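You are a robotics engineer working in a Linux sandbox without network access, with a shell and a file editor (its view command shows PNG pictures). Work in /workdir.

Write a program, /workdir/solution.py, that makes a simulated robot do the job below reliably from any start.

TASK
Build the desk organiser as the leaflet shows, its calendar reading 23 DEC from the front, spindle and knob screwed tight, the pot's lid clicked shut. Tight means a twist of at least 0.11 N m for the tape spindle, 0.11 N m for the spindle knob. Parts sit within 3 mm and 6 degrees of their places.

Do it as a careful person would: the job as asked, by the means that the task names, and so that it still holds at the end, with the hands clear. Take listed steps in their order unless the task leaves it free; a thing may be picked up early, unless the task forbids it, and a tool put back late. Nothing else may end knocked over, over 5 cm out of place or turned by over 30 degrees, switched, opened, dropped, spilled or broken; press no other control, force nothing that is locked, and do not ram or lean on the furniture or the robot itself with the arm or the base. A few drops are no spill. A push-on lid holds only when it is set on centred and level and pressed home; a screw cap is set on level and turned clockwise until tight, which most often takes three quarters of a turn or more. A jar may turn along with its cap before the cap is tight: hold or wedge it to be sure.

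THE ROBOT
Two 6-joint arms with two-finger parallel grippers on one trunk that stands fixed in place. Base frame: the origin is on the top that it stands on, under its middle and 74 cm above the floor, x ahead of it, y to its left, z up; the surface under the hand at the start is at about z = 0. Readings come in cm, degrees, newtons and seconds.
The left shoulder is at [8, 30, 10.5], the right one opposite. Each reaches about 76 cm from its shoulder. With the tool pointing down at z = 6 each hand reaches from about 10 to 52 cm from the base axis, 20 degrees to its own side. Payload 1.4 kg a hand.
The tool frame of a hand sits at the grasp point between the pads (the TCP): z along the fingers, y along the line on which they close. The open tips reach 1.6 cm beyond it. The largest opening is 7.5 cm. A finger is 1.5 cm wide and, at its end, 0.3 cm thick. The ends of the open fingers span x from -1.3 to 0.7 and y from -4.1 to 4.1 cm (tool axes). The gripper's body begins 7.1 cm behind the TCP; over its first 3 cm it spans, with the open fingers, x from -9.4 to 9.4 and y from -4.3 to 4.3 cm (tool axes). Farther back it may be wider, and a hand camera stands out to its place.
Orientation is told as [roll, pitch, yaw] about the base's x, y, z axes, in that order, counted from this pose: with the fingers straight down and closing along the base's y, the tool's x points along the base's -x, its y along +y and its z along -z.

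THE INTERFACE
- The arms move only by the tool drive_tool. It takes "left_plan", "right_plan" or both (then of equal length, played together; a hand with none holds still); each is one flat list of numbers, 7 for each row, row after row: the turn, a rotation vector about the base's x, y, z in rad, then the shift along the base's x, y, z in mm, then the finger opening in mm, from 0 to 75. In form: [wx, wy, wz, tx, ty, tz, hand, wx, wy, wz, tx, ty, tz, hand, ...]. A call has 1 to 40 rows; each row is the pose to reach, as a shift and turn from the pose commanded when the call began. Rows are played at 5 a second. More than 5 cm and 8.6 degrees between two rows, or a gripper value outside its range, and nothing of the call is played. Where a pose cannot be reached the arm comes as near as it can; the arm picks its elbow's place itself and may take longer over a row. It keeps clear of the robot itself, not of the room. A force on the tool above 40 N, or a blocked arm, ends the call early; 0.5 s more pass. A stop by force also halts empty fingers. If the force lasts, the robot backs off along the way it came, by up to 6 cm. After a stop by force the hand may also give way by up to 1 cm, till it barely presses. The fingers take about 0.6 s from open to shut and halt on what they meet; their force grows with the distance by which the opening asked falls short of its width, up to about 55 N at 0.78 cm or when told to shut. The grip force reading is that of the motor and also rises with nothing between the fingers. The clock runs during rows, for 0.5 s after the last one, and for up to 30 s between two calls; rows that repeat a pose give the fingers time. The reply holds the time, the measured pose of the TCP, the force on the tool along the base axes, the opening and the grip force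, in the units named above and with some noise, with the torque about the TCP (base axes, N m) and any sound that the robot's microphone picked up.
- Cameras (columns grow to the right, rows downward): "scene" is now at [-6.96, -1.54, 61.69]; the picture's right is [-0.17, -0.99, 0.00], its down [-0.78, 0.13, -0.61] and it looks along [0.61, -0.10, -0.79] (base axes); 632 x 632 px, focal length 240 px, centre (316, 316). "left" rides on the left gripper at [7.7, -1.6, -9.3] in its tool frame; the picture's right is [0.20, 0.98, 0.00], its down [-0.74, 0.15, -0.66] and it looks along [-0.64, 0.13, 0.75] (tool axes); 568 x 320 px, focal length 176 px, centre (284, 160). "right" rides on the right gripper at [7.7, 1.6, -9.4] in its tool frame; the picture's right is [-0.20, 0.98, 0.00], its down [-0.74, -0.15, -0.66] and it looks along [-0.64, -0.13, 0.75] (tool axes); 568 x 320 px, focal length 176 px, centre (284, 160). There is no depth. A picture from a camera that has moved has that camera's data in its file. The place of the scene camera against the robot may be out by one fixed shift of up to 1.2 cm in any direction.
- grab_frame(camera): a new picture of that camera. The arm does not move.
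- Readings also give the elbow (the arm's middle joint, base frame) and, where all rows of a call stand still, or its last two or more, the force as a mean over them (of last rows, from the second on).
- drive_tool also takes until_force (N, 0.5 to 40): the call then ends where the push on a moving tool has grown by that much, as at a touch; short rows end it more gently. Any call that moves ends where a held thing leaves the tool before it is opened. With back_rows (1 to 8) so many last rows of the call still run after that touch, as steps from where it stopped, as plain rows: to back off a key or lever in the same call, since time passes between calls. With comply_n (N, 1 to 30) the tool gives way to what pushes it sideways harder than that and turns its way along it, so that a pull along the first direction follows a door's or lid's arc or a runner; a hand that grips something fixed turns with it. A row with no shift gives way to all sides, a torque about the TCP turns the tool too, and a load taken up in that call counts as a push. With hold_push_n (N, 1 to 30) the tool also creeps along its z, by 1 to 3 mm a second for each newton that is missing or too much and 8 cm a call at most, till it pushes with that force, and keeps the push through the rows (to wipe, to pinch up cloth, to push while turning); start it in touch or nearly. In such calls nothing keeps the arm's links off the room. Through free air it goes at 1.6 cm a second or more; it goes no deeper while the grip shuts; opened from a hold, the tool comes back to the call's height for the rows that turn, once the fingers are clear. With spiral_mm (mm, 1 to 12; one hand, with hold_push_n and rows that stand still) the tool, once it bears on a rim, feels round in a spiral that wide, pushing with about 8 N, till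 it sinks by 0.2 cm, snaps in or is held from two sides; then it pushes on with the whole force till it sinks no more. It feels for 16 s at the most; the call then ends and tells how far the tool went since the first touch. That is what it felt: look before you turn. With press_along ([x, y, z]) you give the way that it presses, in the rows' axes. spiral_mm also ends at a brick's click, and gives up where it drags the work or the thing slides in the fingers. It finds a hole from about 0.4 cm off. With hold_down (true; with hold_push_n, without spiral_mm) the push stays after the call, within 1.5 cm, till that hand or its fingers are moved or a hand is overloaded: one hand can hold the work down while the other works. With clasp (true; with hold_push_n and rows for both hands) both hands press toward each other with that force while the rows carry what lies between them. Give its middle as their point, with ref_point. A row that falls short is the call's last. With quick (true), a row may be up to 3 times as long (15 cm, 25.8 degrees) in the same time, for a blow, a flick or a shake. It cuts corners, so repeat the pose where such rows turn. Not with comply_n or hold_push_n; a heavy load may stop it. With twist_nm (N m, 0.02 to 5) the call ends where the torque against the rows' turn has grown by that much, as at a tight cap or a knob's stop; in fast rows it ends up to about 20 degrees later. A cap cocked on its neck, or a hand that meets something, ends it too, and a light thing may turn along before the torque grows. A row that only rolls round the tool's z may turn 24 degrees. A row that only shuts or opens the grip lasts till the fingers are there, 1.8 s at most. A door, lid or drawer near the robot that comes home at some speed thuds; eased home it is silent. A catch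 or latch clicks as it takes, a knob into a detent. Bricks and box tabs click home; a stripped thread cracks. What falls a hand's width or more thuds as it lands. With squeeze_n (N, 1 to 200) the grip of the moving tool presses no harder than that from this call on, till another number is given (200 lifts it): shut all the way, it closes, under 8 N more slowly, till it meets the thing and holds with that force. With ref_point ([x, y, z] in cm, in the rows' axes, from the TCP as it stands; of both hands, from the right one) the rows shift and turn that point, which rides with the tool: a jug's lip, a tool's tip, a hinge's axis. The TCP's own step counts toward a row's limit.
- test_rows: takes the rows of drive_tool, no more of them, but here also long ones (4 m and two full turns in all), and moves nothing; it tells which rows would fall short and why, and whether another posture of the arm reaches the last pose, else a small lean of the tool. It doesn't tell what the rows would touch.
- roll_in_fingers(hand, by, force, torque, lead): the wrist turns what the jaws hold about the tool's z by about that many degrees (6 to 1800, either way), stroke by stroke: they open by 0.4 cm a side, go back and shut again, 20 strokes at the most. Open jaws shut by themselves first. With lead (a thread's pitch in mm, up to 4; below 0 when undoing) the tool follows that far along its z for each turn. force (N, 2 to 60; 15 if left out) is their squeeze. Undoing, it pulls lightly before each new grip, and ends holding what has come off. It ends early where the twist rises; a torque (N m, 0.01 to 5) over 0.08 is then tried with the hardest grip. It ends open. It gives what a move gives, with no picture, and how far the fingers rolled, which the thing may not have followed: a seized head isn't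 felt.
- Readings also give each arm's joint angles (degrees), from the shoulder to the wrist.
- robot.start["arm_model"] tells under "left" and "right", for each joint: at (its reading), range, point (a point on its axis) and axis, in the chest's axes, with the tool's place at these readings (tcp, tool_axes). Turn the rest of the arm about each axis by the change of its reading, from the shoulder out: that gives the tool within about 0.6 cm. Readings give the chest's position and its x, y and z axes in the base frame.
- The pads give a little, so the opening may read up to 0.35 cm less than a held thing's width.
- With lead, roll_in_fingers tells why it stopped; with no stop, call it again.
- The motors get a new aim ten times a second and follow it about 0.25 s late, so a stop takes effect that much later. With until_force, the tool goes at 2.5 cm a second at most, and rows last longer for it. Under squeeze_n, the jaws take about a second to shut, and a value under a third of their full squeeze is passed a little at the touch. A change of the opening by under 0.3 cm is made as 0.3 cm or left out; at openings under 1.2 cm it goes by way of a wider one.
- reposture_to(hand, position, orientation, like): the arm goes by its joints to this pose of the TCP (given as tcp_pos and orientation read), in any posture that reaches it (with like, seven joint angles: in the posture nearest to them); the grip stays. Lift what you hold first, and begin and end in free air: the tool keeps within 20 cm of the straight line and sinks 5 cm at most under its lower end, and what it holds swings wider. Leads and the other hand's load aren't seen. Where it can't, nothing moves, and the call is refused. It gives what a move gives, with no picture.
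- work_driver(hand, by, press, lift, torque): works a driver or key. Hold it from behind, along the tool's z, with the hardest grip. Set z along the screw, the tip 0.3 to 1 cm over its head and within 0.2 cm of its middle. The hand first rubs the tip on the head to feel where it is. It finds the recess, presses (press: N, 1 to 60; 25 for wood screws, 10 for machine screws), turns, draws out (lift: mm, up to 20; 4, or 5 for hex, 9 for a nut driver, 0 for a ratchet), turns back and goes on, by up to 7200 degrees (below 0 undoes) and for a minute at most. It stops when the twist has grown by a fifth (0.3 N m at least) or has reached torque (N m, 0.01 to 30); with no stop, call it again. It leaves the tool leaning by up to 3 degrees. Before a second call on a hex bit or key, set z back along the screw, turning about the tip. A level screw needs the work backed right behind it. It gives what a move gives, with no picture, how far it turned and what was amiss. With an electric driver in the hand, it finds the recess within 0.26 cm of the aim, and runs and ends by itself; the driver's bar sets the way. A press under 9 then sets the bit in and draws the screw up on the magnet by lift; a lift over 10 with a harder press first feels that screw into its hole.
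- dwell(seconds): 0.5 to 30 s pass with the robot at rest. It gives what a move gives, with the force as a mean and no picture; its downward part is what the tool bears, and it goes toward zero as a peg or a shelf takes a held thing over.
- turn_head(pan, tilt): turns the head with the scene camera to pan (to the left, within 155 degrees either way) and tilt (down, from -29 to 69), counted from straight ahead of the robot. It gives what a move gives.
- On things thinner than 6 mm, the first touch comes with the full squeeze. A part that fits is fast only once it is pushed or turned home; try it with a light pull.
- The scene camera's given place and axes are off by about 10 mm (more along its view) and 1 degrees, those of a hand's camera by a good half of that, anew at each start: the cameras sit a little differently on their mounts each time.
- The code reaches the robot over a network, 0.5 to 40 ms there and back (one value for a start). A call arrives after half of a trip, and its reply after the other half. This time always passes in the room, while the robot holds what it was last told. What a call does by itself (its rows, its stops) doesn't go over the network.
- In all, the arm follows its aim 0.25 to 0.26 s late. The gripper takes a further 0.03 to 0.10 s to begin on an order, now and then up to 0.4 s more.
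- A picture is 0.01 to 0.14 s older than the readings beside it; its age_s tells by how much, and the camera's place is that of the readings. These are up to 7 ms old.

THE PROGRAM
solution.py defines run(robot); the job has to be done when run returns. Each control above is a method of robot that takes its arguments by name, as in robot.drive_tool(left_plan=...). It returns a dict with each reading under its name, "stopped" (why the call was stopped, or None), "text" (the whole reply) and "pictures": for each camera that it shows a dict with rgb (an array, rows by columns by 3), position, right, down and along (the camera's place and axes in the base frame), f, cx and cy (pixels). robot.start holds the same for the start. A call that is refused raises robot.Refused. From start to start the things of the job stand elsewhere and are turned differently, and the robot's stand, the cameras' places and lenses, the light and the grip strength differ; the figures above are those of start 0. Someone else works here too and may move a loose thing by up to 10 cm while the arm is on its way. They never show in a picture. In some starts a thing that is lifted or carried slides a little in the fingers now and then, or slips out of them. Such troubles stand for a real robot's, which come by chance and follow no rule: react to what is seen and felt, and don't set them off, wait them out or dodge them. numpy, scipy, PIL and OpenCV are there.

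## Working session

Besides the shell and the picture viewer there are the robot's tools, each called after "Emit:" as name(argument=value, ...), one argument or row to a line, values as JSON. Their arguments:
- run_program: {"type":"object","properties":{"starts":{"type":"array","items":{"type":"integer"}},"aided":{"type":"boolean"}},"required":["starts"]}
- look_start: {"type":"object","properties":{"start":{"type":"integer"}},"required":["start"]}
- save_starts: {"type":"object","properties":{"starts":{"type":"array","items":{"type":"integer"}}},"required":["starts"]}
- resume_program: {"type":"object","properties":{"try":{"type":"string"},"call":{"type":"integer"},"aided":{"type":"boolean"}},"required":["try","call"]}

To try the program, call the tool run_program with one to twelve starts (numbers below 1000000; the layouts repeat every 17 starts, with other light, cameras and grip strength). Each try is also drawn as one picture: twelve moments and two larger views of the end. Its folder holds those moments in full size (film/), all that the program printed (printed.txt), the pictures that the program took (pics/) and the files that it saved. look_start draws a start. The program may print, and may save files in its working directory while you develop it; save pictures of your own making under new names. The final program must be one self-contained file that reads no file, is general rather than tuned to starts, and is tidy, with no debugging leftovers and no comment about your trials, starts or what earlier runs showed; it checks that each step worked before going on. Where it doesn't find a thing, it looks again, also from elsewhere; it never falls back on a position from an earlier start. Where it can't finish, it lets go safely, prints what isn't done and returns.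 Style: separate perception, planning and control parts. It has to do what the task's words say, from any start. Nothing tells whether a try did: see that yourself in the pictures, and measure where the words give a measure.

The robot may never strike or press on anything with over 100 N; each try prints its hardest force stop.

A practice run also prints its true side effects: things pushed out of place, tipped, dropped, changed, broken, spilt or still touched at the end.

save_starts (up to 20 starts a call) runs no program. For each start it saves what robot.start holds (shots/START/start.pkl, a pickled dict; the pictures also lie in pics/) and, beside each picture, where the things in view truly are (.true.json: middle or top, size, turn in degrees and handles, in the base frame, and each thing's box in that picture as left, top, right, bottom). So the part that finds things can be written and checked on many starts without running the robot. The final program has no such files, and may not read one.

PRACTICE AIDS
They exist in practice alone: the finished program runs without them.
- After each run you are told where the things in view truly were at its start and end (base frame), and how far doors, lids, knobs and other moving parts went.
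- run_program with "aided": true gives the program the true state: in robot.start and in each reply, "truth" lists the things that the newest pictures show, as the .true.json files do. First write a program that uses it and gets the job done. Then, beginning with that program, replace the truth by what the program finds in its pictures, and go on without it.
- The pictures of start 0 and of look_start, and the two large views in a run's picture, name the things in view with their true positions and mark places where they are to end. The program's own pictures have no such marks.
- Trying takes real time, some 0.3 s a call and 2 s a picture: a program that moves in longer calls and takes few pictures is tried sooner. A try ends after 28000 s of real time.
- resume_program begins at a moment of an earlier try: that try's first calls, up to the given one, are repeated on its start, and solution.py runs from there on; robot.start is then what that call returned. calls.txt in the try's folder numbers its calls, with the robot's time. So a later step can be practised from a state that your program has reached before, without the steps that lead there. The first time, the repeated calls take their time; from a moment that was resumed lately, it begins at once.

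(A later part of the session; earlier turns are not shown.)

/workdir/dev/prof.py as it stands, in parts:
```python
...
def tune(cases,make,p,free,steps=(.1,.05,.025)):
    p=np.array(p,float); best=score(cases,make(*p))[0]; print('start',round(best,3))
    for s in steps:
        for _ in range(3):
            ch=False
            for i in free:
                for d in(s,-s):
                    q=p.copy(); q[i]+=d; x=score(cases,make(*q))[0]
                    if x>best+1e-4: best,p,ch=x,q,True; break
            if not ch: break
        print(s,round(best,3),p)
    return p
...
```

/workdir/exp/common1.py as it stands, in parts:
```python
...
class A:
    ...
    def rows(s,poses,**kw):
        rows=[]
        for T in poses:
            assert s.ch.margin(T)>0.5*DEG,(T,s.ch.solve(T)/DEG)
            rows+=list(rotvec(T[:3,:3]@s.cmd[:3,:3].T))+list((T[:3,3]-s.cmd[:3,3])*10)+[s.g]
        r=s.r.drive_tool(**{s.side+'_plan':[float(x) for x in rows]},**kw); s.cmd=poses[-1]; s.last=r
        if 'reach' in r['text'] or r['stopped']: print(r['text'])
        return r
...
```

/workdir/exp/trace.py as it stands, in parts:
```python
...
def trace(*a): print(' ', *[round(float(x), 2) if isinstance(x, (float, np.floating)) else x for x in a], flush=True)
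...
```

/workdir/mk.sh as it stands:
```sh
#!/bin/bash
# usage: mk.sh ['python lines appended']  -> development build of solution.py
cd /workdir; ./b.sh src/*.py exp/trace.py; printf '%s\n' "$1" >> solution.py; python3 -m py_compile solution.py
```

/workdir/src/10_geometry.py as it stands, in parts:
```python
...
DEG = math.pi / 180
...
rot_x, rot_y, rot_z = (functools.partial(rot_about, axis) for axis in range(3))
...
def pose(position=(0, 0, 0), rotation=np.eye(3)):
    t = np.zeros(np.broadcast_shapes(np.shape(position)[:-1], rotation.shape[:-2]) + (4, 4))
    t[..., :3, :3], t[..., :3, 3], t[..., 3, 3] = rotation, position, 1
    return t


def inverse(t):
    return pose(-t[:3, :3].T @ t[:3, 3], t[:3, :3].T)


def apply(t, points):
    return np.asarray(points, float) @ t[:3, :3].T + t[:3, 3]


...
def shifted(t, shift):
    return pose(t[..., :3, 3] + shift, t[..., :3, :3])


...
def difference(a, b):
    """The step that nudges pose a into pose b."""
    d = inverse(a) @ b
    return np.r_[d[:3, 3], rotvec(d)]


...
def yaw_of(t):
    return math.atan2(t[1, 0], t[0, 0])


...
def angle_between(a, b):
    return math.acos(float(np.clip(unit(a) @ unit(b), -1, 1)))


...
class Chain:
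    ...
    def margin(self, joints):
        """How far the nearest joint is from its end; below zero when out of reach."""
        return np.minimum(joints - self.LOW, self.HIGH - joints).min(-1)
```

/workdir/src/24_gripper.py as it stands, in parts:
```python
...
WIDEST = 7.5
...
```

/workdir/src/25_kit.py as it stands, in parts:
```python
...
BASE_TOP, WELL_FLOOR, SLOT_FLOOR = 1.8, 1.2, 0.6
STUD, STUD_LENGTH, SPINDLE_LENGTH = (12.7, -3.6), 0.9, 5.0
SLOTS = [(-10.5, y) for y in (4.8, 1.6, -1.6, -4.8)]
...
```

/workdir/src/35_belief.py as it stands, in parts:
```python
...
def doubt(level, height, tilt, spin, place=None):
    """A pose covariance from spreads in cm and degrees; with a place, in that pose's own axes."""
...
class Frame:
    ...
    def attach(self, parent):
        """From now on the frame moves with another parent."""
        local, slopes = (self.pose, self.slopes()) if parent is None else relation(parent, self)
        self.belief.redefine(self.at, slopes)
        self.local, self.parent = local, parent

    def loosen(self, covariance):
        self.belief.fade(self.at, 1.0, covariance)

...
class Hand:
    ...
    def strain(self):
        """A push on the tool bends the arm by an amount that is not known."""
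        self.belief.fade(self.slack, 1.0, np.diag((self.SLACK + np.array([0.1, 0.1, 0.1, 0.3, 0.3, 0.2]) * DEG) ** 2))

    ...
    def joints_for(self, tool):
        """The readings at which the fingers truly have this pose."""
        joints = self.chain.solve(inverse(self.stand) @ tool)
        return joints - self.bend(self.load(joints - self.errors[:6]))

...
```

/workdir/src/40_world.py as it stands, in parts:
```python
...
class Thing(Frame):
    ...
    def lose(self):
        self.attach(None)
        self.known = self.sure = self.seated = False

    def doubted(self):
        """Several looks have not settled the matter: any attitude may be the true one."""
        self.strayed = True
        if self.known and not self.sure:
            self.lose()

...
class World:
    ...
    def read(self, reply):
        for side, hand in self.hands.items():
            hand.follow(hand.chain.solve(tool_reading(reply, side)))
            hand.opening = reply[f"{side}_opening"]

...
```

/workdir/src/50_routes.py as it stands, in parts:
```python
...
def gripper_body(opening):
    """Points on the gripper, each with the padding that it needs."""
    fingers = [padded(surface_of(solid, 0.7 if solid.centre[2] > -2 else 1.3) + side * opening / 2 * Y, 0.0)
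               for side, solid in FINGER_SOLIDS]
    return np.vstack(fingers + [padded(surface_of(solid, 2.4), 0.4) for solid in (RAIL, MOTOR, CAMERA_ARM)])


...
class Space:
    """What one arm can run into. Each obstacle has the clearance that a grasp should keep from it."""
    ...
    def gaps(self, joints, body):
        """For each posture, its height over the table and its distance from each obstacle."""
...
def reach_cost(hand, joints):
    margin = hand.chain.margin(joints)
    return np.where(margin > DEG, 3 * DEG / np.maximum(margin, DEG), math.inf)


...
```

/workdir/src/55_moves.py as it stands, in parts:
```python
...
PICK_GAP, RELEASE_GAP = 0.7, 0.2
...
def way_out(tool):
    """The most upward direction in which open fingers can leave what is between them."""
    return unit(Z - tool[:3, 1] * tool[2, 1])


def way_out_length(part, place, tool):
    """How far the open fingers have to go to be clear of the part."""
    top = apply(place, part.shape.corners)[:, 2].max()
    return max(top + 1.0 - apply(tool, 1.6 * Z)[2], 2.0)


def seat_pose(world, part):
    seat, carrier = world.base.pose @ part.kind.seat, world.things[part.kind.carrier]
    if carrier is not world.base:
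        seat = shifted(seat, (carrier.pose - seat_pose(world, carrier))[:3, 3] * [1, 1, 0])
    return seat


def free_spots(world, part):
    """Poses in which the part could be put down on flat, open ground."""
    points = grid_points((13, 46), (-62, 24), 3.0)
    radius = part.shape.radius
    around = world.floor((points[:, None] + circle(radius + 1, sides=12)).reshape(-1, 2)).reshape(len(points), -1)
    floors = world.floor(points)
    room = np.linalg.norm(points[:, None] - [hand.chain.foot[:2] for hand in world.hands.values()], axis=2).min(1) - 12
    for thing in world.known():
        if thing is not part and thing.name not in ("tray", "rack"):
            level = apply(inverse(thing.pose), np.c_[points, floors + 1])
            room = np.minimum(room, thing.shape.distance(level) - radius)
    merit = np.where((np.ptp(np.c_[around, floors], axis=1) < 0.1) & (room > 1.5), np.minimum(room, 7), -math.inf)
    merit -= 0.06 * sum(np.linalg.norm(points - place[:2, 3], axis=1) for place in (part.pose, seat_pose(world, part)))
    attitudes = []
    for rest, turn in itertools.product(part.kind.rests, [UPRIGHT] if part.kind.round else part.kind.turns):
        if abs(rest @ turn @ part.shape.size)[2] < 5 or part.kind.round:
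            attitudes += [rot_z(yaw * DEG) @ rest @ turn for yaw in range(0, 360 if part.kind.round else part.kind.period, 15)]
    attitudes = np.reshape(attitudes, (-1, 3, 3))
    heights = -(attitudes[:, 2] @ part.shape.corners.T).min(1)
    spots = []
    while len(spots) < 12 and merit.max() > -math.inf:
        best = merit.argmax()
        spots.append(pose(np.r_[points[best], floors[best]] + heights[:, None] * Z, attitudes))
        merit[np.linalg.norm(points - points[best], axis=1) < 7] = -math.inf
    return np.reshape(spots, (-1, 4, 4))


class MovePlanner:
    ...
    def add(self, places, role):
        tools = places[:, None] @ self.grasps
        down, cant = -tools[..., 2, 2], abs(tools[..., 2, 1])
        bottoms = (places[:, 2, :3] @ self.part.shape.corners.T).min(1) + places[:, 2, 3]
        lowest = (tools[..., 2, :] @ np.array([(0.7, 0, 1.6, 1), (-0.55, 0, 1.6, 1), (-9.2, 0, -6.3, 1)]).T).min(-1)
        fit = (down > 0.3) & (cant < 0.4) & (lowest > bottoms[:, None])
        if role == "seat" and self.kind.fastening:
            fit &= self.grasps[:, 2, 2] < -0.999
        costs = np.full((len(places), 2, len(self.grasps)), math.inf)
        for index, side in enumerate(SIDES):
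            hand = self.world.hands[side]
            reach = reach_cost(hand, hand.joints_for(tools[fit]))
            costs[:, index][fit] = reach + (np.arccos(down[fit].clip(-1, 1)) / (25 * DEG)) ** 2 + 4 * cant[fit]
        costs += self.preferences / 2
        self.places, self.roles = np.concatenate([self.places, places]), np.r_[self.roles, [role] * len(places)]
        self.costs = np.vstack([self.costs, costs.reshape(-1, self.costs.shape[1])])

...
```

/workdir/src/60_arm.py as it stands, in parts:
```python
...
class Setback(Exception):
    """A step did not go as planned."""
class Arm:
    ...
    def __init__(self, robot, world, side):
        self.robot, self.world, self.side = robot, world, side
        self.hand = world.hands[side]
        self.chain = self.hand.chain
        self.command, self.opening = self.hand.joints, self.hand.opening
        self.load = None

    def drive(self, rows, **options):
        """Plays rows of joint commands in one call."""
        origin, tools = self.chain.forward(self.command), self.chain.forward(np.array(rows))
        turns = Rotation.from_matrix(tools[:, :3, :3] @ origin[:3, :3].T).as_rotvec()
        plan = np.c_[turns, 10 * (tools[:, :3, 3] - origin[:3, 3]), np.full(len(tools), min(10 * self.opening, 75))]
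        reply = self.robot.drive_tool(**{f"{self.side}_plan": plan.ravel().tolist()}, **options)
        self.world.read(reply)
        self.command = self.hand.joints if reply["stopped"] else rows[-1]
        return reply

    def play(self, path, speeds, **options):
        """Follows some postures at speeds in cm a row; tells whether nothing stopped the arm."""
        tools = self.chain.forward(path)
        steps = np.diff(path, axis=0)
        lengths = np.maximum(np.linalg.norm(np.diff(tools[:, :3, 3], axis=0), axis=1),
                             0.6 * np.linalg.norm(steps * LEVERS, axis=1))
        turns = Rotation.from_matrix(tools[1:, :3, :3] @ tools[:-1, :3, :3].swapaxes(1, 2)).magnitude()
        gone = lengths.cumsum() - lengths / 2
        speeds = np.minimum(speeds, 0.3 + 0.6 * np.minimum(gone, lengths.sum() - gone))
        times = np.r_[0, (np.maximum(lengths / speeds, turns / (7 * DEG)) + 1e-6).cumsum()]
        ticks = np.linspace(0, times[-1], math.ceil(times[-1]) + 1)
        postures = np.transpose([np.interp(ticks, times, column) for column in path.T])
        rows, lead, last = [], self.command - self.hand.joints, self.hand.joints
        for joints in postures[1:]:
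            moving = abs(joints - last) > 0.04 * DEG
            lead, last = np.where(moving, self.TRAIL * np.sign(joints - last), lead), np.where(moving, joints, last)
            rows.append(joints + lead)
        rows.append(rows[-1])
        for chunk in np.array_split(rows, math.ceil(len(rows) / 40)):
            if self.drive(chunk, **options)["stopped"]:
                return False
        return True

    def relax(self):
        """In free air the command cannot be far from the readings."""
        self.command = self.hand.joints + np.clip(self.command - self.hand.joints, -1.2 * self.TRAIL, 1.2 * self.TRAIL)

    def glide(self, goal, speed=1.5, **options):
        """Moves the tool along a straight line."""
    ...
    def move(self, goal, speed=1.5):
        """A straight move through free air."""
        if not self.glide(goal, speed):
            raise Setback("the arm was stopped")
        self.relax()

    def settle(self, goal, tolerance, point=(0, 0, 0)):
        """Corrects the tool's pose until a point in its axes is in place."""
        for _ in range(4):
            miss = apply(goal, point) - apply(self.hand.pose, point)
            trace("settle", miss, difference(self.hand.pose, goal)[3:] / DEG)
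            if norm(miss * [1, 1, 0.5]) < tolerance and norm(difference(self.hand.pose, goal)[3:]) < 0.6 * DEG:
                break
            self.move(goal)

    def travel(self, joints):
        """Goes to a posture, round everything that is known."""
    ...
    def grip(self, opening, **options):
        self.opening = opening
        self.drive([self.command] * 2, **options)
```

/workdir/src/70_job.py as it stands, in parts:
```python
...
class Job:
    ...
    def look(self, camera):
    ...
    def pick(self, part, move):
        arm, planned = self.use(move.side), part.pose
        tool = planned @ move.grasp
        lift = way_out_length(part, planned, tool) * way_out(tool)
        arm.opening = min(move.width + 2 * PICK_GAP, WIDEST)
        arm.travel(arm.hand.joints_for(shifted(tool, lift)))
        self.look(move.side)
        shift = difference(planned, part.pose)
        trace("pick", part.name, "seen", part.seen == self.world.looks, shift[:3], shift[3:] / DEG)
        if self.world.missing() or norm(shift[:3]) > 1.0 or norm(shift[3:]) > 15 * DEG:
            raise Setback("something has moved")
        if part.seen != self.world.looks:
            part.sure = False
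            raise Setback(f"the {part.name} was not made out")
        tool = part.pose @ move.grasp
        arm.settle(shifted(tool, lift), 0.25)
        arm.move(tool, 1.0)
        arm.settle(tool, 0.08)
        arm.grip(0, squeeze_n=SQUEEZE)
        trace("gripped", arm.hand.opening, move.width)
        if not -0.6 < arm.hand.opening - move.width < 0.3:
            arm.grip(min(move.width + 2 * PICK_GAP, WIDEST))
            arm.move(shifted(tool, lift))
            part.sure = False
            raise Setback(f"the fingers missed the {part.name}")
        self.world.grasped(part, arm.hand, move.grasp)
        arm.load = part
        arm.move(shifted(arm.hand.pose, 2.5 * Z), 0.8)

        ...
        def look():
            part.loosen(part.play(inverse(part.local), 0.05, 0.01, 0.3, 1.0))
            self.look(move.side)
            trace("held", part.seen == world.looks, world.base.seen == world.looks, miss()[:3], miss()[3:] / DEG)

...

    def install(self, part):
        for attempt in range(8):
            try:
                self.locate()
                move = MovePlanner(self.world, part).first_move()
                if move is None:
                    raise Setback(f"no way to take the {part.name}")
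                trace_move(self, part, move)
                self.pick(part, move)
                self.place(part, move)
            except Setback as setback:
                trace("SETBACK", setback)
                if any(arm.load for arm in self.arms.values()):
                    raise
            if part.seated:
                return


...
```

View /workdir/v/a.png

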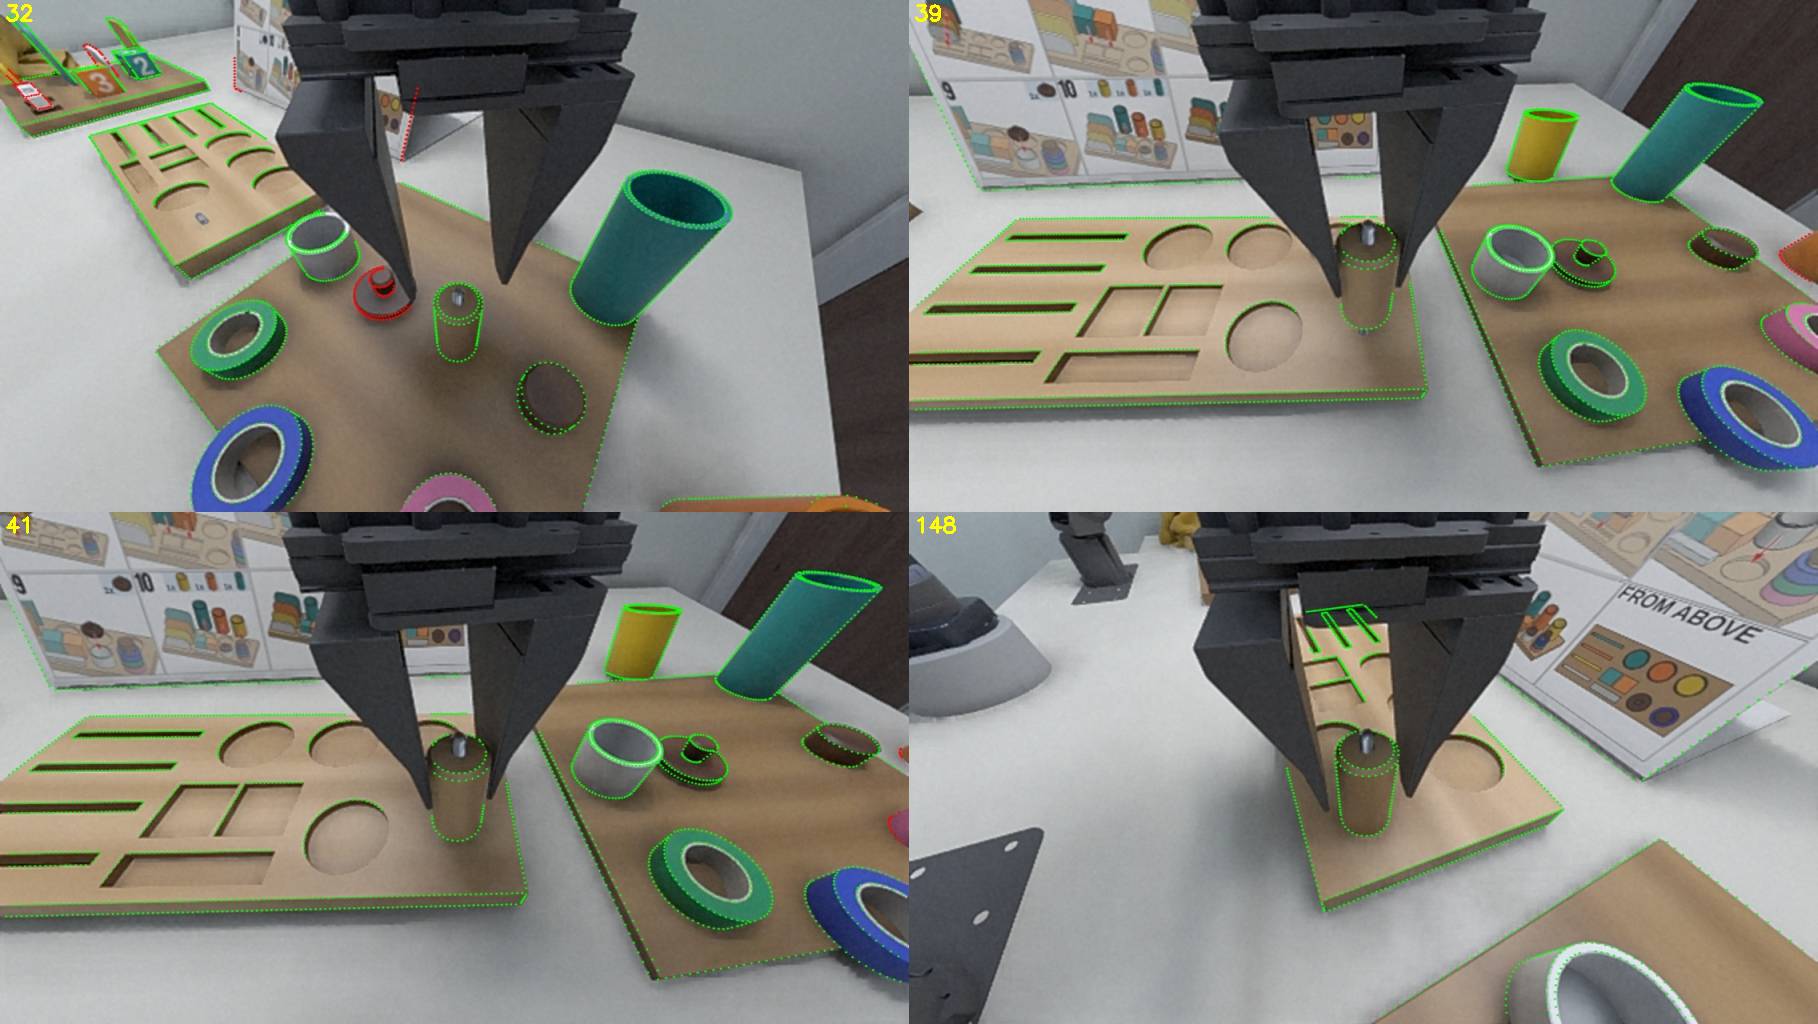

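```bash
cd /workdir && python3 - <<'E'
import re
s=open('src/60_arm.py').read()
s=s.replace('''        self.command = self.hand.joints if reply["stopped"] else rows[-1]
        return reply

    def play(self, path, speeds, **options):
        """Follows some postures at speeds in cm a row; tells whether nothing stopped the arm."""''','''        self.command = self.hand.joints if reply["stopped"] else rows[-1]
        if self.load and self.hand.opening < self.held_width - 0.35:
            part, self.load = self.load, None
            part.dropped()
            raise Setback(f"the {part.name} slipped out")
        return reply

    def play(self, path, speeds, pace=7 * DEG, pause=False, **options):
        """Follows some postures, at speeds in cm a row and turning by pace a row at most; with pause
        the fingers move first. Tells whether nothing stopped the arm."""''')
s=s.replace("turns / (7 * DEG))","turns / pace)")
s=s.replace("rows, lead, last = [], self.command","rows, lead, last = [self.command] * pause, self.command")
s=s.replace("        self.load = None\n\n    def drive","        self.load, self.held_width = None, 0.0\n\n    def drive")
s=s.replace("for _ in range(4):","for _ in range(3):")
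s=s.replace('''        self.opening = opening
        self.drive([self.command] * 2, **options)''','''        self.opening = opening
        self.drive([self.command], **options)

    def push(self, newtons, rows, **options):
        """Presses straight down."""
        reply = self.drive([self.command] * rows, hold_push_n=newtons, press_along=[0, 0, -1], **options)
        self.command = self.hand.joints
        self.hand.strain()
        return reply''')
open('src/60_arm.py','w').write(s)
s=open('src/40_world.py').read()
s=s.replace('''    def doubted(self):''','''    def dropped(self):
        self.lose()
        self.strayed = True

    def doubted(self):''')
open('src/40_world.py','w').write(s)
s=open('src/55_moves.py').read()
s=s.replace('''def free_spots(''','''def seat_error(world, part):
    """The shift and the angle by which a part is off its seat."""
    local = inverse(seat_pose(world, part)) @ part.pose
    turns = Rotation.from_matrix((local @ part.kind.spins)[:, :3, :3]).magnitude()
    return local[:3, 3], angle_between(local[:3, 2], Z) if part.kind.round else turns.min()


def screw_stroke(world, side, part, grasp):
    """The postures along the longest clockwise stroke that an arm can make round a part on its stud."""
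    hand, seat = world.hands[side], seat_pose(world, part)
    spin = yaw_of(inverse(seat) @ hand.pose @ inverse(grasp))
    angles = np.arange(45, -46, -1) * 5 * DEG
    heights = seat_error(world, part)[0][2] + PITCH * (angles - angles[45]) / (2 * math.pi)
    joints = hand.joints_for(seat @ pose(heights[:, None] * Z, rot_z(spin + angles)) @ grasp)
    free = hand.chain.margin(joints) > 4 * DEG
    free &= Space(world, side, part).gaps(joints, gripper_body(part.shape.size[0] + 2 * PICK_GAP)).min(1) > 0.3
    free[44:47] = True
    labels = ndimage.label(free)[0]
    return joints[:46][labels[:46] == labels[45]], joints[45:][labels[45:] == labels[45]]


def free_spots(''')
s=s.replace('''            reach = reach_cost(hand, hand.joints_for(tools[fit]))
''','''            joints = hand.joints_for(tools[fit])
            reach = reach_cost(hand, joints) + 5 * (role == "seat" and self.kind.fastening == "screw") * (joints[:, 5] > 0)
''')
open('src/55_moves.py','w').write(s)
s=open('src/25_kit.py').read()
s=s.replace("STUD, STUD_LENGTH, SPINDLE_LENGTH = (12.7, -3.6), 0.9, 5.0","STUD, STUD_LENGTH, PITCH, SPINDLE_LENGTH = (12.7, -3.6), 0.9, 0.1, 5.0")
open('src/25_kit.py','w').write(s)

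s=open('src/70_job.py').read()
a=s.index("        arm.load = part\n"); b=s.index("    def install(self")
s=s[:a]+'''        arm.load, arm.held_width = part, arm.hand.opening
        arm.move(shifted(arm.hand.pose, 2.5 * Z), 0.8)

    def let_go(self, arm, gap):
        part, arm.load = arm.load, None
        part.attach(None)
        part.loosen(part.play(np.eye(4), 0.08, 0.08, 1.0, 1.0))
        arm.opening = min(arm.held_width + 0.12 + 2 * gap, WIDEST)

    def withdraw(self, arm, part):
        tool = arm.hand.pose
        arm.glide(shifted(tool, way_out_length(part, part.pose, tool) * way_out(tool)), 1.0, pause=True)
        arm.relax()
        self.look(arm.side)

    def watch(self, arm):
        """Looks how the held part sits in the fingers."""
        part = arm.load
        part.loosen(part.play(inverse(part.local), 0.05, 0.01, 0.3, 1.0))
        self.look(arm.side)
        shift, angle = seat_error(self.world, part)
        trace("held", part.seen == self.world.looks, self.world.base.seen == self.world.looks, shift, angle / DEG)

    def set_down(self, arm, spot):
        part = arm.load

        def tool_at(height):
            return shifted(spot, height * Z) @ inverse(part.local)

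        arm.travel(arm.hand.joints_for(tool_at(2.0)))
        self.watch(arm)
        arm.move(tool_at(0.3), 0.8)
        arm.glide(tool_at(-0.05), 0.2)
        self.let_go(arm, PICK_GAP)
        self.withdraw(arm, part)

    def insert(self, arm, spin):
        part, world = arm.load, self.world
        entry = part.kind.entry

        def tool_at(height):
            return shifted(seat_pose(world, part) @ spin, height * Z) @ inverse(part.local)

        def height():
            return seat_error(world, part)[0][2]

        arm.travel(arm.hand.joints_for(tool_at(entry + 2.0)))
        self.watch(arm)
        for attempt in range(3):
            arm.move(tool_at(entry + 0.35), 0.8)
            self.watch(arm)
            arm.settle(tool_at(entry + 0.3), 0.05, apply(part.local, part.shape.corners[:, 2].min() * Z))
            trace("aim", seat_error(world, part)[0], difference(tool_at(entry), arm.hand.pose)[3:] / DEG)
            arm.glide(tool_at(entry - 0.5), 0.15)
            trace("probe", entry, seat_error(world, part)[0])
            self.watch(arm)
            if height() > entry - 0.18:
                arm.push(8, 5, spiral_mm=3)
                trace("felt", seat_error(world, part)[0])
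                self.watch(arm)
            if height() < entry - 0.18:
                break
        if not part.kind.fastening:
            arm.glide(tool_at(-0.08), 0.4)
            trace("down", seat_error(world, part)[0])
            self.watch(arm)

    def screw(self, arm, part, move):
        world, hand = self.world, arm.hand
        stops = 0
        for stroke in range(22):
            height = seat_error(world, part)[0][2]
            ahead = screw_stroke(world, arm.side, part, inverse(part.local))[1]
            arm.opening = 0
            j0 = hand.joints[5]
            if stops or height < 0.1:
                free = arm.play(np.vstack([hand.joints, ahead[1:]]), 2.0, 6 * DEG, True, twist_nm=0.16, squeeze_n=20)
            else:
                free = arm.play(np.vstack([hand.joints, ahead[1:]]), 3.5, 20 * DEG, True, twist_nm=0.16, squeeze_n=10, quick=True)
            trace("turned", j0 / DEG, hand.joints[5] / DEG, free, seat_error(world, part)[0], self.robot.log[-1][2][arm.side + "_torque"])
            stops = 0 if free else stops + 1
            self.let_go(arm, PICK_GAP)
            world.base.loosen(doubt(0.1, 0, 0, 0.5))
            back = screw_stroke(world, arm.side, part, move.grasp)[0]
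            arm.play(np.vstack([hand.joints, back[-2::-1]]), 4.0, 24 * DEG, True, quick=True)
            arm.relax()
            self.look(arm.side)
            trace("stroke", stroke, part.seen == world.looks, seat_error(world, part)[0], world.base.pose[:3, 3], yaw_of(world.base.pose) / DEG, (hand.pose - part.pose)[:3, 3])
            if stops == 3:
                return
            part.attach(hand)
            arm.load = part
        self.let_go(arm, PICK_GAP)

    def place(self, part, move):
        arm, world = self.arms[move.side], self.world
        if move.spot is not None:
            return self.set_down(arm, move.spot)
        self.insert(arm, move.spin)
        if part.kind.fastening == "screw":
            self.screw(arm, part, move)
        else:
            if part.kind.fastening == "click":
                arm.push(20, 10)
                self.watch(arm)
            self.let_go(arm, RELEASE_GAP)
        self.withdraw(arm, part)
        shift, angle = seat_error(world, part)
        trace("released", part.seen == world.looks, shift, angle / DEG)
        part.seated = True
        part.attach(world.base)

'''+s[b:]
open('src/70_job.py','w').write(s)
E
./mk.sh 'VERBOSE=True; RESUME="/workdir/runs/007_start16/snap0029.pkl"'
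```

```text
(no output)
```

Emit:
resume_program(
  try="007_start16",
  call=29,
)

```text
start 16: the program ran to its end; ended at 335 s after 112 calls; force stops 0; side effects: none; picture: runs/009_start16/film.png
truly, at the start (base frame, cm): organiser base middle [30.8, -15.4, 1.5], turned -94.0 degrees; letter divider middle [34.3, 32.0, 2.9], turned -90.0 degrees; letter divider middle [23.1, 32.0, 3.7], turned -90.0 degrees; letter divider middle [39.9, 32.0, 4.4], turned -90.0 degrees; letter divider middle [28.7, 32.0, 5.2], turned -90.0 degrees; pencil cup middle [40.7, -57.7, 5.3], turned -130.0 degrees; pencil cup middle [29.8, -66.0, 3.8], turned 105.0 degrees; pencil cup middle [45.4, -48.1, 3.4], turned 32.0 degrees; date cube middle [37.7, 24.1, 3.4], turned 6.0 degrees; date cube middle [31.0, 19.0, 3.4], turned 0.0 degrees; month bar middle [23.5, 19.0, 3.1], turned -90.0 degrees; clip pot middle [30.8, -38.7, 2.4], turned 92.0 degrees; tape roll middle [23.7, -56.3, 1.6], turned 92.0 degrees; tape roll middle [23.0, -40.4, 1.6], turned 92.0 degrees; tape roll middle [20.3, -47.3, 1.6], turned -122.0 degrees; clip pot lid middle [31.0, -44.9, 2.1], turned 92.0 degrees
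truly, at the end (base frame, cm): organiser base middle [30.8, -15.3, 1.5], turned -96.0 degrees; letter divider middle [34.3, 32.0, 2.9], turned -90.0 degrees; letter divider middle [23.1, 32.0, 3.7], turned -90.0 degrees; letter divider middle [39.9, 32.0, 4.4], turned -90.0 degrees; letter divider middle [28.7, 32.0, 5.2], turned -90.0 degrees; pencil cup middle [40.7, -57.7, 5.3], turned -130.0 degrees; pencil cup middle [29.8, -66.0, 3.8], turned 105.0 degrees; pencil cup middle [45.4, -48.1, 3.4], turned 32.0 degrees; date cube middle [37.7, 24.1, 3.4], turned 6.0 degrees; date cube middle [31.0, 19.0, 3.4], turned 0.0 degrees; month bar middle [23.5, 19.0, 3.1], turned -90.0 degrees; clip pot middle [30.8, -38.7, 2.4], turned 92.0 degrees; tape roll middle [23.7, -56.3, 1.6], turned 92.0 degrees; tape roll middle [23.0, -40.4, 1.6], turned 92.0 degrees; clip pot lid middle [31.0, -44.9, 2.1], turned 92.0 degrees; tape spindle middle [25.9, -27.4, 5.0], turned 57.0 degrees
iew spindle [ 11.  -33.    2.5] None
  SETBACK no view of the spindle
  view spindle [ 11.  -33.    2.5] None
  SETBACK no view of the spindle
  view spindle [ 11.  -33.    2.5] None
  SETBACK no view of the spindle
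  view spindle [ 11.  -33.    2.5] None
  SETBACK no view of the spindle
  view spindle [ 11.  -33.    2.5] None
  SETBACK no view of the spindle
  view spindle [ 11.  -33.    2.5] None
  SETBACK no view of the spindle
  view spindle [ 11.  -33.    2.5] None
  SETBACK no view of the spindle
  view spindle [ 11.  -33.    2.5] None
  SETBACK no view of the spindle
  view spindle [ 11.  -33.    2.5] None
  SETBACK no view of the spindle
  view spindle [ 11.  -33.    2.5] None
  SETBACK no view of the spindle
  view spindle [ 11.  -33.    2.5] None
  SETBACK no view of the spindle
  view spindle [ 11.  -33.    2.5] None
  SETBACK no view of the spindle
  view spindle [ 11.  -33.    2.5] None
  SETBACK no view of the spindle
  view spindle [ 11.  -33.    2.5] None
  SETBACK no view of the spindle
  view spindle [ 11.  -33.    2.5] None
  SETBACK no view of the spindle
  view spindle [ 11.  -33.    2.5] None
  SETBACK no view of the spindle
  view spindle [ 11.  -33.    2.5] None
  SETBACK no view of the spindle
  view spindle [ 11.  -33.    2.5] None
  SETBACK no view of the spindle
  view spindle [ 11.  -33.    2.5] None
  SETBACK no view of the spindle
  view spindle [ 11.  -33.    2.5] None
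  SETBACK no view of the spindle
  view spindle [ 11.  -33.    2.5] None
  SETBACK no view of the spindle
  view spindle [ 11.  -33.    2.5] None
  SETBACK no view of the spindle
  view spindle [ 11.  -33.    2.5] None
  SETBACK no view of the spindle
  view spindle [ 11.  -33.    2.5] None
  SETBACK no view of the spindle
  view spindle [ 11.  -33.    2.5] None
  SETBACK no view of the spindle
  view spindle [ 11.  -33.    2.5] None
  SETBACK no view of the spindle
  view spindle [ 11.  -33.    2.5] None
  SETBACK no view of the spindle
  view spindle [ 11.  -33.    2.5] None
  SETBACK no view of the spindle
  view spindle [ 11.  -33.    2.5] None
  SETBACK no view of the spindle
  view spindle [ 11.  -33.    2.5] None
  SETBACK no view of the spindle
  view spindle [ 11.  -33.    2.5] None
  SETBACK no view of the spindle
  view spindle [ 11.  -33.    2.5] None
  SETBACK no view of the spindle
  view spindle [ 11.  -33.    2.5] None
  SETBACK no view of the spindle
calls 141 cpu 18.374968734 {'drive_tool': 299.3048412799835, 'grab_frame': 30.54875946044922}
```

```bash
cd /workdir; head -150 runs/009_start16/printed.txt | cut -c1-260
```

```text
FIRST 29
MOVE call 29 cpu 0 spindle right [ 31.8 -50.    4.5] lean0 yaw50 -> [ 26.5 -26.6   5.6] lean0 yaw18 seat
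   > 30 drive_tool {} t 71.4 F [-0.9, -2.4, -1.5] grip 7.51 0.2  []
   > 31 drive_tool {} t 77.1 F [1.0, -0.3, 1.5] grip 4.01 0.2  []
  look 32 right 
  pick spindle seen True [0.01 0.01 0.01] [-0.11  0.01  0.  ]
  settle [ 0.14 -0.08 -0.03] [ 0.08  0.62 -0.5 ]
   > 33 drive_tool {} t 78.4 F [-1.6, 1.0, 0.4] grip 4.01 0.0  []
  settle [0.11 0.03 0.21] [0.45 0.01 0.23]
   > 34 drive_tool {} t 80.5 F [-0.4, -0.3, 0.7] grip 4.01 0.1  []
  settle [-0.05 -0.07  0.08] [ 0.41 -0.14  0.28]
   > 35 drive_tool {} t 81.5 F [2.3, -0.5, 0.3] grip 4.01 0.1  []
  settle [ 0.03 -0.06  0.26] [ 0.21 -0.05  0.08]
   > 36 drive_tool {} t 82.4 F [-0.9, 0.4, -0.9] grip 4.01 0.0  []
  settle [ 0.05 -0.09  0.21] [ 0.31 -0.05  0.08]
   > 37 drive_tool {} t 83.3 F [-0.6, 0.5, 0.1] grip 4.01 0.1  []
   > 38 drive_tool {'squeeze_n': 25} t 84.8 F [-2.3, 1.9, -0.9] grip 2.48 21.7  []
  gripped 2.48 2.6
   > 39 drive_tool {} t 86.5 F [0.3, 0.3, -1.0] grip 2.48 22.8  []
   > 40 drive_tool {} t 90.7 F [-1.2, 0.6, 0.9] grip 2.48 22.2  []
  look 41 right 
  held True True [-0.09  0.05  2.96] 0.74
   > 42 drive_tool {} t 92.5 F [4.3, -0.3, 1.0] grip 2.48 21.5  []
  look 43 right 
  held True True [-0.02  0.05  1.31] 0.42
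  settle [-0.06 -0.   -0.11] [-0.38  0.17  0.17]
   > 44 drive_tool {} t 93.6 F [-0.1, 0.0, 1.2] grip 2.48 21.9  []
  settle [0.07 0.1  0.13] [ 0.12 -0.07  0.02]
   > 45 drive_tool {} t 94.6 F [0.1, -1.0, 0.0] grip 2.48 21.9  []
  settle [0.12 0.13 0.1 ] [-0.18 -0.18  0.  ]
   > 46 drive_tool {} t 95.5 F [-1.8, -0.3, -0.7] grip 2.48 21.6  []
  aim [-0.01 -0.07  1.11] [-0.22  0.17  0.  ]
   > 47 drive_tool {} t 97.2 F [-0.5, -0.1, 0.6] grip 2.48 22.2  []
  probe 0.9 [-0.04  0.04  0.58]
  look 48 right 
  held True True [-0.03  0.    0.61] 0.18
   > 49 drive_tool {'twist_nm': 0.16, 'squeeze_n': 10, 'quick': True} t 101.0 F [0.8, 1.0, -0.2] grip 2.52 12.6  []
  turned -6.19 109.84 True [-0.02 -0.04  0.63] [-0.13, -0.17, 0.02]
   > 50 drive_tool {'quick': True} t 105.1 F [1.2, 0.0, 0.8] grip 4.01 0.1  []
  look 51 right 
  stroke 0 True [-0.09 -0.02  0.63] [ 30.53 -14.23   0.03] -92.5 [0.17 0.07 1.38]
   > 52 drive_tool {'twist_nm': 0.16, 'squeeze_n': 10, 'quick': True} t 113.3 F [1.0, 0.1, -1.2] grip 2.52 13.4  []
  turned -91.5 109.06 True [-0.13  0.18  0.56] [0.01, 0.04, 0.06]
   > 53 drive_tool {'quick': True} t 117.4 F [1.6, 0.4, 1.0] grip 4.01 0.0  []
  look 54 right 
  stroke 1 True [-0.1  -0.    0.55] [ 30.52 -14.23   0.03] -92.53 [-0.19  0.03  1.32]
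   > 55 drive_tool {'twist_nm': 0.16, 'squeeze_n': 10, 'quick': True} t 124.7 F [1.2, -0.4, -0.4] grip 2.55 6.9  []
  turned -92.1 107.05 True [-0.16 -0.14  0.47] [-0.07, -0.06, 0.05]
   > 56 drive_tool {'quick': True} t 128.9 F [0.5, 0.4, 0.1] grip 4.05 0.1  []
  look 57 right 
  stroke 2 True [-0.1  -0.01  0.48] [ 30.48 -14.24   0.03] -92.65 [-0.04 -0.07  1.26]
   > 58 drive_tool {'twist_nm': 0.16, 'squeeze_n': 10, 'quick': True} t 136.6 F [2.4, -0.5, -0.1] grip 2.52 13.2  []
  turned -94.18 106.62 True [-0.15 -0.01  0.42] [-0.02, 0.12, 0.08]
   > 59 drive_tool {'quick': True} t 140.7 F [1.0, 1.4, 0.1] grip 4.01 0.1  []
  look 60 right 
  stroke 3 True [-0.1 -0.   0.4] [ 30.48 -14.28   0.03] -92.72 [-0.16 -0.02  1.34]
   > 61 drive_tool {'twist_nm': 0.16, 'squeeze_n': 10, 'quick': True} t 148.0 F [0.2, 0.3, 0.3] grip 2.52 12.6  []
  turned -94.32 105.51 True [-0.16 -0.13  0.34] [-0.04, -0.14, 0.05]
   > 62 drive_tool {'quick': True} t 152.2 F [1.2, 0.2, 1.0] grip 4.01 0.1  []
  look 63 right 
  stroke 4 True [-0.09 -0.    0.36] [ 30.44 -14.27   0.03] -92.78 [-0.07 -0.02  1.3 ]
   > 64 drive_tool {'twist_nm': 0.16, 'squeeze_n': 10, 'quick': True} t 159.5 F [1.7, -0.4, -1.1] grip 2.52 13.4  []
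  turned -94.7 105.18 True [-0.13 -0.08  0.28] [-0.08, -0.19, 0.08]
   > 65 drive_tool {'quick': True} t 163.6 F [0.8, 1.1, -0.1] grip 4.01 0.1  []
  look 66 right 
  stroke 5 True [-0.09  0.    0.29] [ 30.43 -14.31   0.03] -92.96 [-0.04  0.1   1.34]
   > 67 drive_tool {'twist_nm': 0.16, 'squeeze_n': 10, 'quick': True} t 170.9 F [2.1, -0.9, 0.1] grip 2.52 14.1  []
  turned -95.09 104.34 True [-0.16 -0.01  0.19] [0.08, -0.05, 0.06]
   > 68 drive_tool {'quick': True} t 175.3 F [-0.3, 0.6, -0.5] grip 4.01 0.1  []
  look 69 right 
  stroke 6 True [-0.1  -0.01  0.22] [ 30.4  -14.33   0.03] -93.05 [-0.06 -0.03  1.35]
   > 70 drive_tool {'twist_nm': 0.16, 'squeeze_n': 10, 'quick': True} t 182.4 F [-0.9, 0.2, -0.8] grip 2.52 13.8  []
  turned -95.54 104.33 True [-0.13 -0.08  0.1 ] [-0.06, -0.16, -0.01]
   > 71 drive_tool {'quick': True} t 186.5 F [3.9, 1.2, 2.1] grip 4.01 0.1  []
  look 72 right 
  stroke 7 True [-0.1  -0.    0.13] [ 30.38 -14.36   0.03] -93.15 [-0.2  -0.05  1.27]
   > 73 drive_tool {'twist_nm': 0.16, 'squeeze_n': 10, 'quick': True} t 192.4 F [3.5, 0.3, 0.4] grip 2.52 13.5  []
  turned -95.63 103.65 True [-0.1  -0.22  0.04] [0.01, 0.13, 0.08]
   > 74 drive_tool {'quick': True} t 196.6 F [3.7, 1.5, 2.4] grip 4.01 0.0  []
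  look 75 right 
  stroke 8 True [-0.09 -0.02  0.1 ] [ 30.32 -14.38   0.03] -93.3 [-0.06 -0.05  1.25]
   > 76 drive_tool {'twist_nm': 0.16, 'squeeze_n': 10, 'quick': True} t 204.3 F [0.8, -0.3, 0.8] grip 2.55 7.2  []
  turned -96.48 103.25 True [-0.07 -0.06  0.02] [0.01, -0.05, 0.09]
   > 77 drive_tool {'quick': True} t 208.4 F [0.8, 0.7, 0.0] grip 4.05 0.0  []
  look 78 right 
  stroke 9 True [-0.08 -0.01  0.06] [ 30.31 -14.4    0.03] -93.32 [-0.23 -0.09  1.3 ]
   > 79 drive_tool {'twist_nm': 0.16, 'squeeze_n': 20} t 212.4 F [0.4, 1.1, 1.0] grip 2.48 16.5 STOP ['stopped in row 6 (right hand): the torque grew by the amount asked; the commanded pose is now the measured one']
  turned -96.83 -75.75 False [-0.16  0.2   0.03] [0.02, -0.07, -0.19]
   > 80 drive_tool {'quick': True} t 214.8 F [0.2, 0.6, -0.4] grip 3.98 0.1  []
  look 81 right 
  stroke 10 True [-0.07  0.02  0.06] [ 30.27 -14.41   0.04] -93.48 [ 0.07 -0.15  1.25]
   > 82 drive_tool {'twist_nm': 0.16, 'squeeze_n': 20} t 217.3 F [0.0, 1.1, 0.6] grip 2.52 16.3 STOP ['stopped in row 4 (right hand): the torque grew by the amount asked; the commanded pose is now the measured one']
  turned -112.11 -108.98 False [-0.11  0.06  0.12] [0.08, -0.03, -0.1]
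   > 83 drive_tool {'quick': True} t 218.8 F [1.0, 0.4, 0.5] grip 4.01 0.0  []
  look 84 right 
  stroke 11 True [-0.06  0.01  0.07] [ 30.25 -14.43   0.04] -93.54 [ 0.03 -0.19  1.38]
   > 85 drive_tool {'twist_nm': 0.16, 'squeeze_n': 20} t 221.8 F [1.9, 0.0, 1.0] grip 2.52 16.6 STOP ['stopped in row 2 (right hand): the torque grew by the amount asked; the commanded pose is now the measured one']
  turned -114.85 -113.93 False [-0.21  0.06  0.05] [0.02, 0.05, 0.07]
   > 86 drive_tool {'quick': True} t 223.3 F [0.3, -0.8, 0.1] grip 4.01 0.0  []
  look 87 right 
  stroke 12 True [-0.08 -0.    0.05] [ 30.23 -14.45   0.04] -93.6 [ 0.   -0.    1.34]
  SETBACK out of reach
MOVE call 87 cpu 4 spindle right [ 25.8 -26.8   5.7] lean0 yaw33 -> [ 25.8 -26.9   5.6] lean0 yaw16 seat
   > 88 drive_tool {} t 229.3 F [-0.1, 1.2, 0.9] grip 4.01 0.0  []
  look 89 right 
  pick spindle seen True [0.01 0.03 0.03] [ 0.04 -0.05  0.08]
  settle [-0.05 -0.05 -0.  ] [-0.07 -0.01  0.25]
   > 90 drive_tool {} t 231.7 F [0.1, 0.3, 1.9] grip 4.01 0.1  []
  settle [0.1  0.   0.14] [ 0.4  -0.05 -0.35]
   > 91 drive_tool {} t 232.6 F [-2.5, -1.3, -0.7] grip 4.01 0.0  []
  settle [ 0.02 -0.    0.04] [ 0.02 -0.18  0.33]
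   > 92 drive_tool {'squeeze_n': 25} t 234.2 F [1.3, -0.3, 0.0] grip 2.48 22.4  []
  gripped 2.48 2.6
   > 93 drive_tool {} t 235.9 F [0.7, 0.9, -5.2] grip 2.48 21.7  []
   > 94 drive_tool {} t 237.4 F [-1.6, 1.5, -4.3] grip 2.48 21.3  []
  look 95 right 
  held True False [-0.57 -0.42  3.08] 3.69
   > 96 drive_tool {} t 239.4 F [1.0, 1.5, -2.6] grip 2.48 22.1  []
  look 97 right 
  held True False [ 0.05 -0.59  1.15] 4.31
  settle [0.77 0.03 0.05] [ 0.85 -4.23 -0.17]
   > 98 drive_tool {} t 241.3 F [4.2, 0.5, -1.4] grip 2.48 22.5  []
  settle [0.24 0.31 0.03] [-0.71 -0.75 -0.2 ]
   > 99 drive_tool {} t 242.2 F [-0.4, -1.0, -2.6] grip 2.48 22.1  []
  settle [0.18 0.29 0.02] [-0.65 -0.55 -0.42]
   > 100 drive_tool {} t 243.1 F [-1.4, -0.5, -4.9] grip 2.48 22.1  []
  aim [ 0.24 -0.14  1.22] [0.55 0.45 0.33]
   > 101 drive_tool {} t 245.1 F [0.0, -0.2, -2.6] grip 2.48 22.3  []
  probe 0.9 [ 0.26 -0.01  0.48]
  look 102 right 
  held True True [ 0.11 -0.18  0.41] 0.72
   > 103 drive_tool {'twist_nm': 0.16, 'squeeze_n': 10, 'quick': True} t 249.6 F [5.3, 0.3, 2.2] grip 0.0 0.0 STOP ['stopped in row 11 (right hand): the held thing left the tool; the commanded pose is now the measured one']
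  SETBACK the spindle slipped out
  view spindle [ 20.  -24.    2.5] right
   > 104 drive_tool {} t 255.8 F [0.8, -0.9, 1.7] grip 7.48 0.0  []
  look 105 right spindle:missing
  view spindle [ 53.  -21.    2.5] right
   > 106 drive_tool {} t 260.3 F [-2.1, 0.1, -1.2] grip 7.48 0.1  []
  look 107 right spindle:missing
  view spindle [ 53.  -24.    2.5] right
   > 108 drive_tool {} t 263.5 F [1.4, -0.4, 1.2] grip 7.48 0.1  []
  look 109 right spindle:missing
  view spindle [29.  39.   2.5] left
   > 110 drive_tool {} t 269.8 F [1.5, -3.2, 2.9] grip 7.48 0.0  []
   > 111 drive_tool {} t 273.1 F [3.2, 0.9, 2.2] grip 7.51 0.0  []
  look 112 left spindle:missing
  view spindle [ 53.  -21.    2.5] right
   > 113 drive_tool {} t 277.2 F [-0.8, -1.6, -1.5] grip 7.51 0.0  []
   > 114 drive_tool {} t 283.4 F [-1.9, -1.1, -0.6] grip 7.48 0.1  []
  look 115 right spindle?
```

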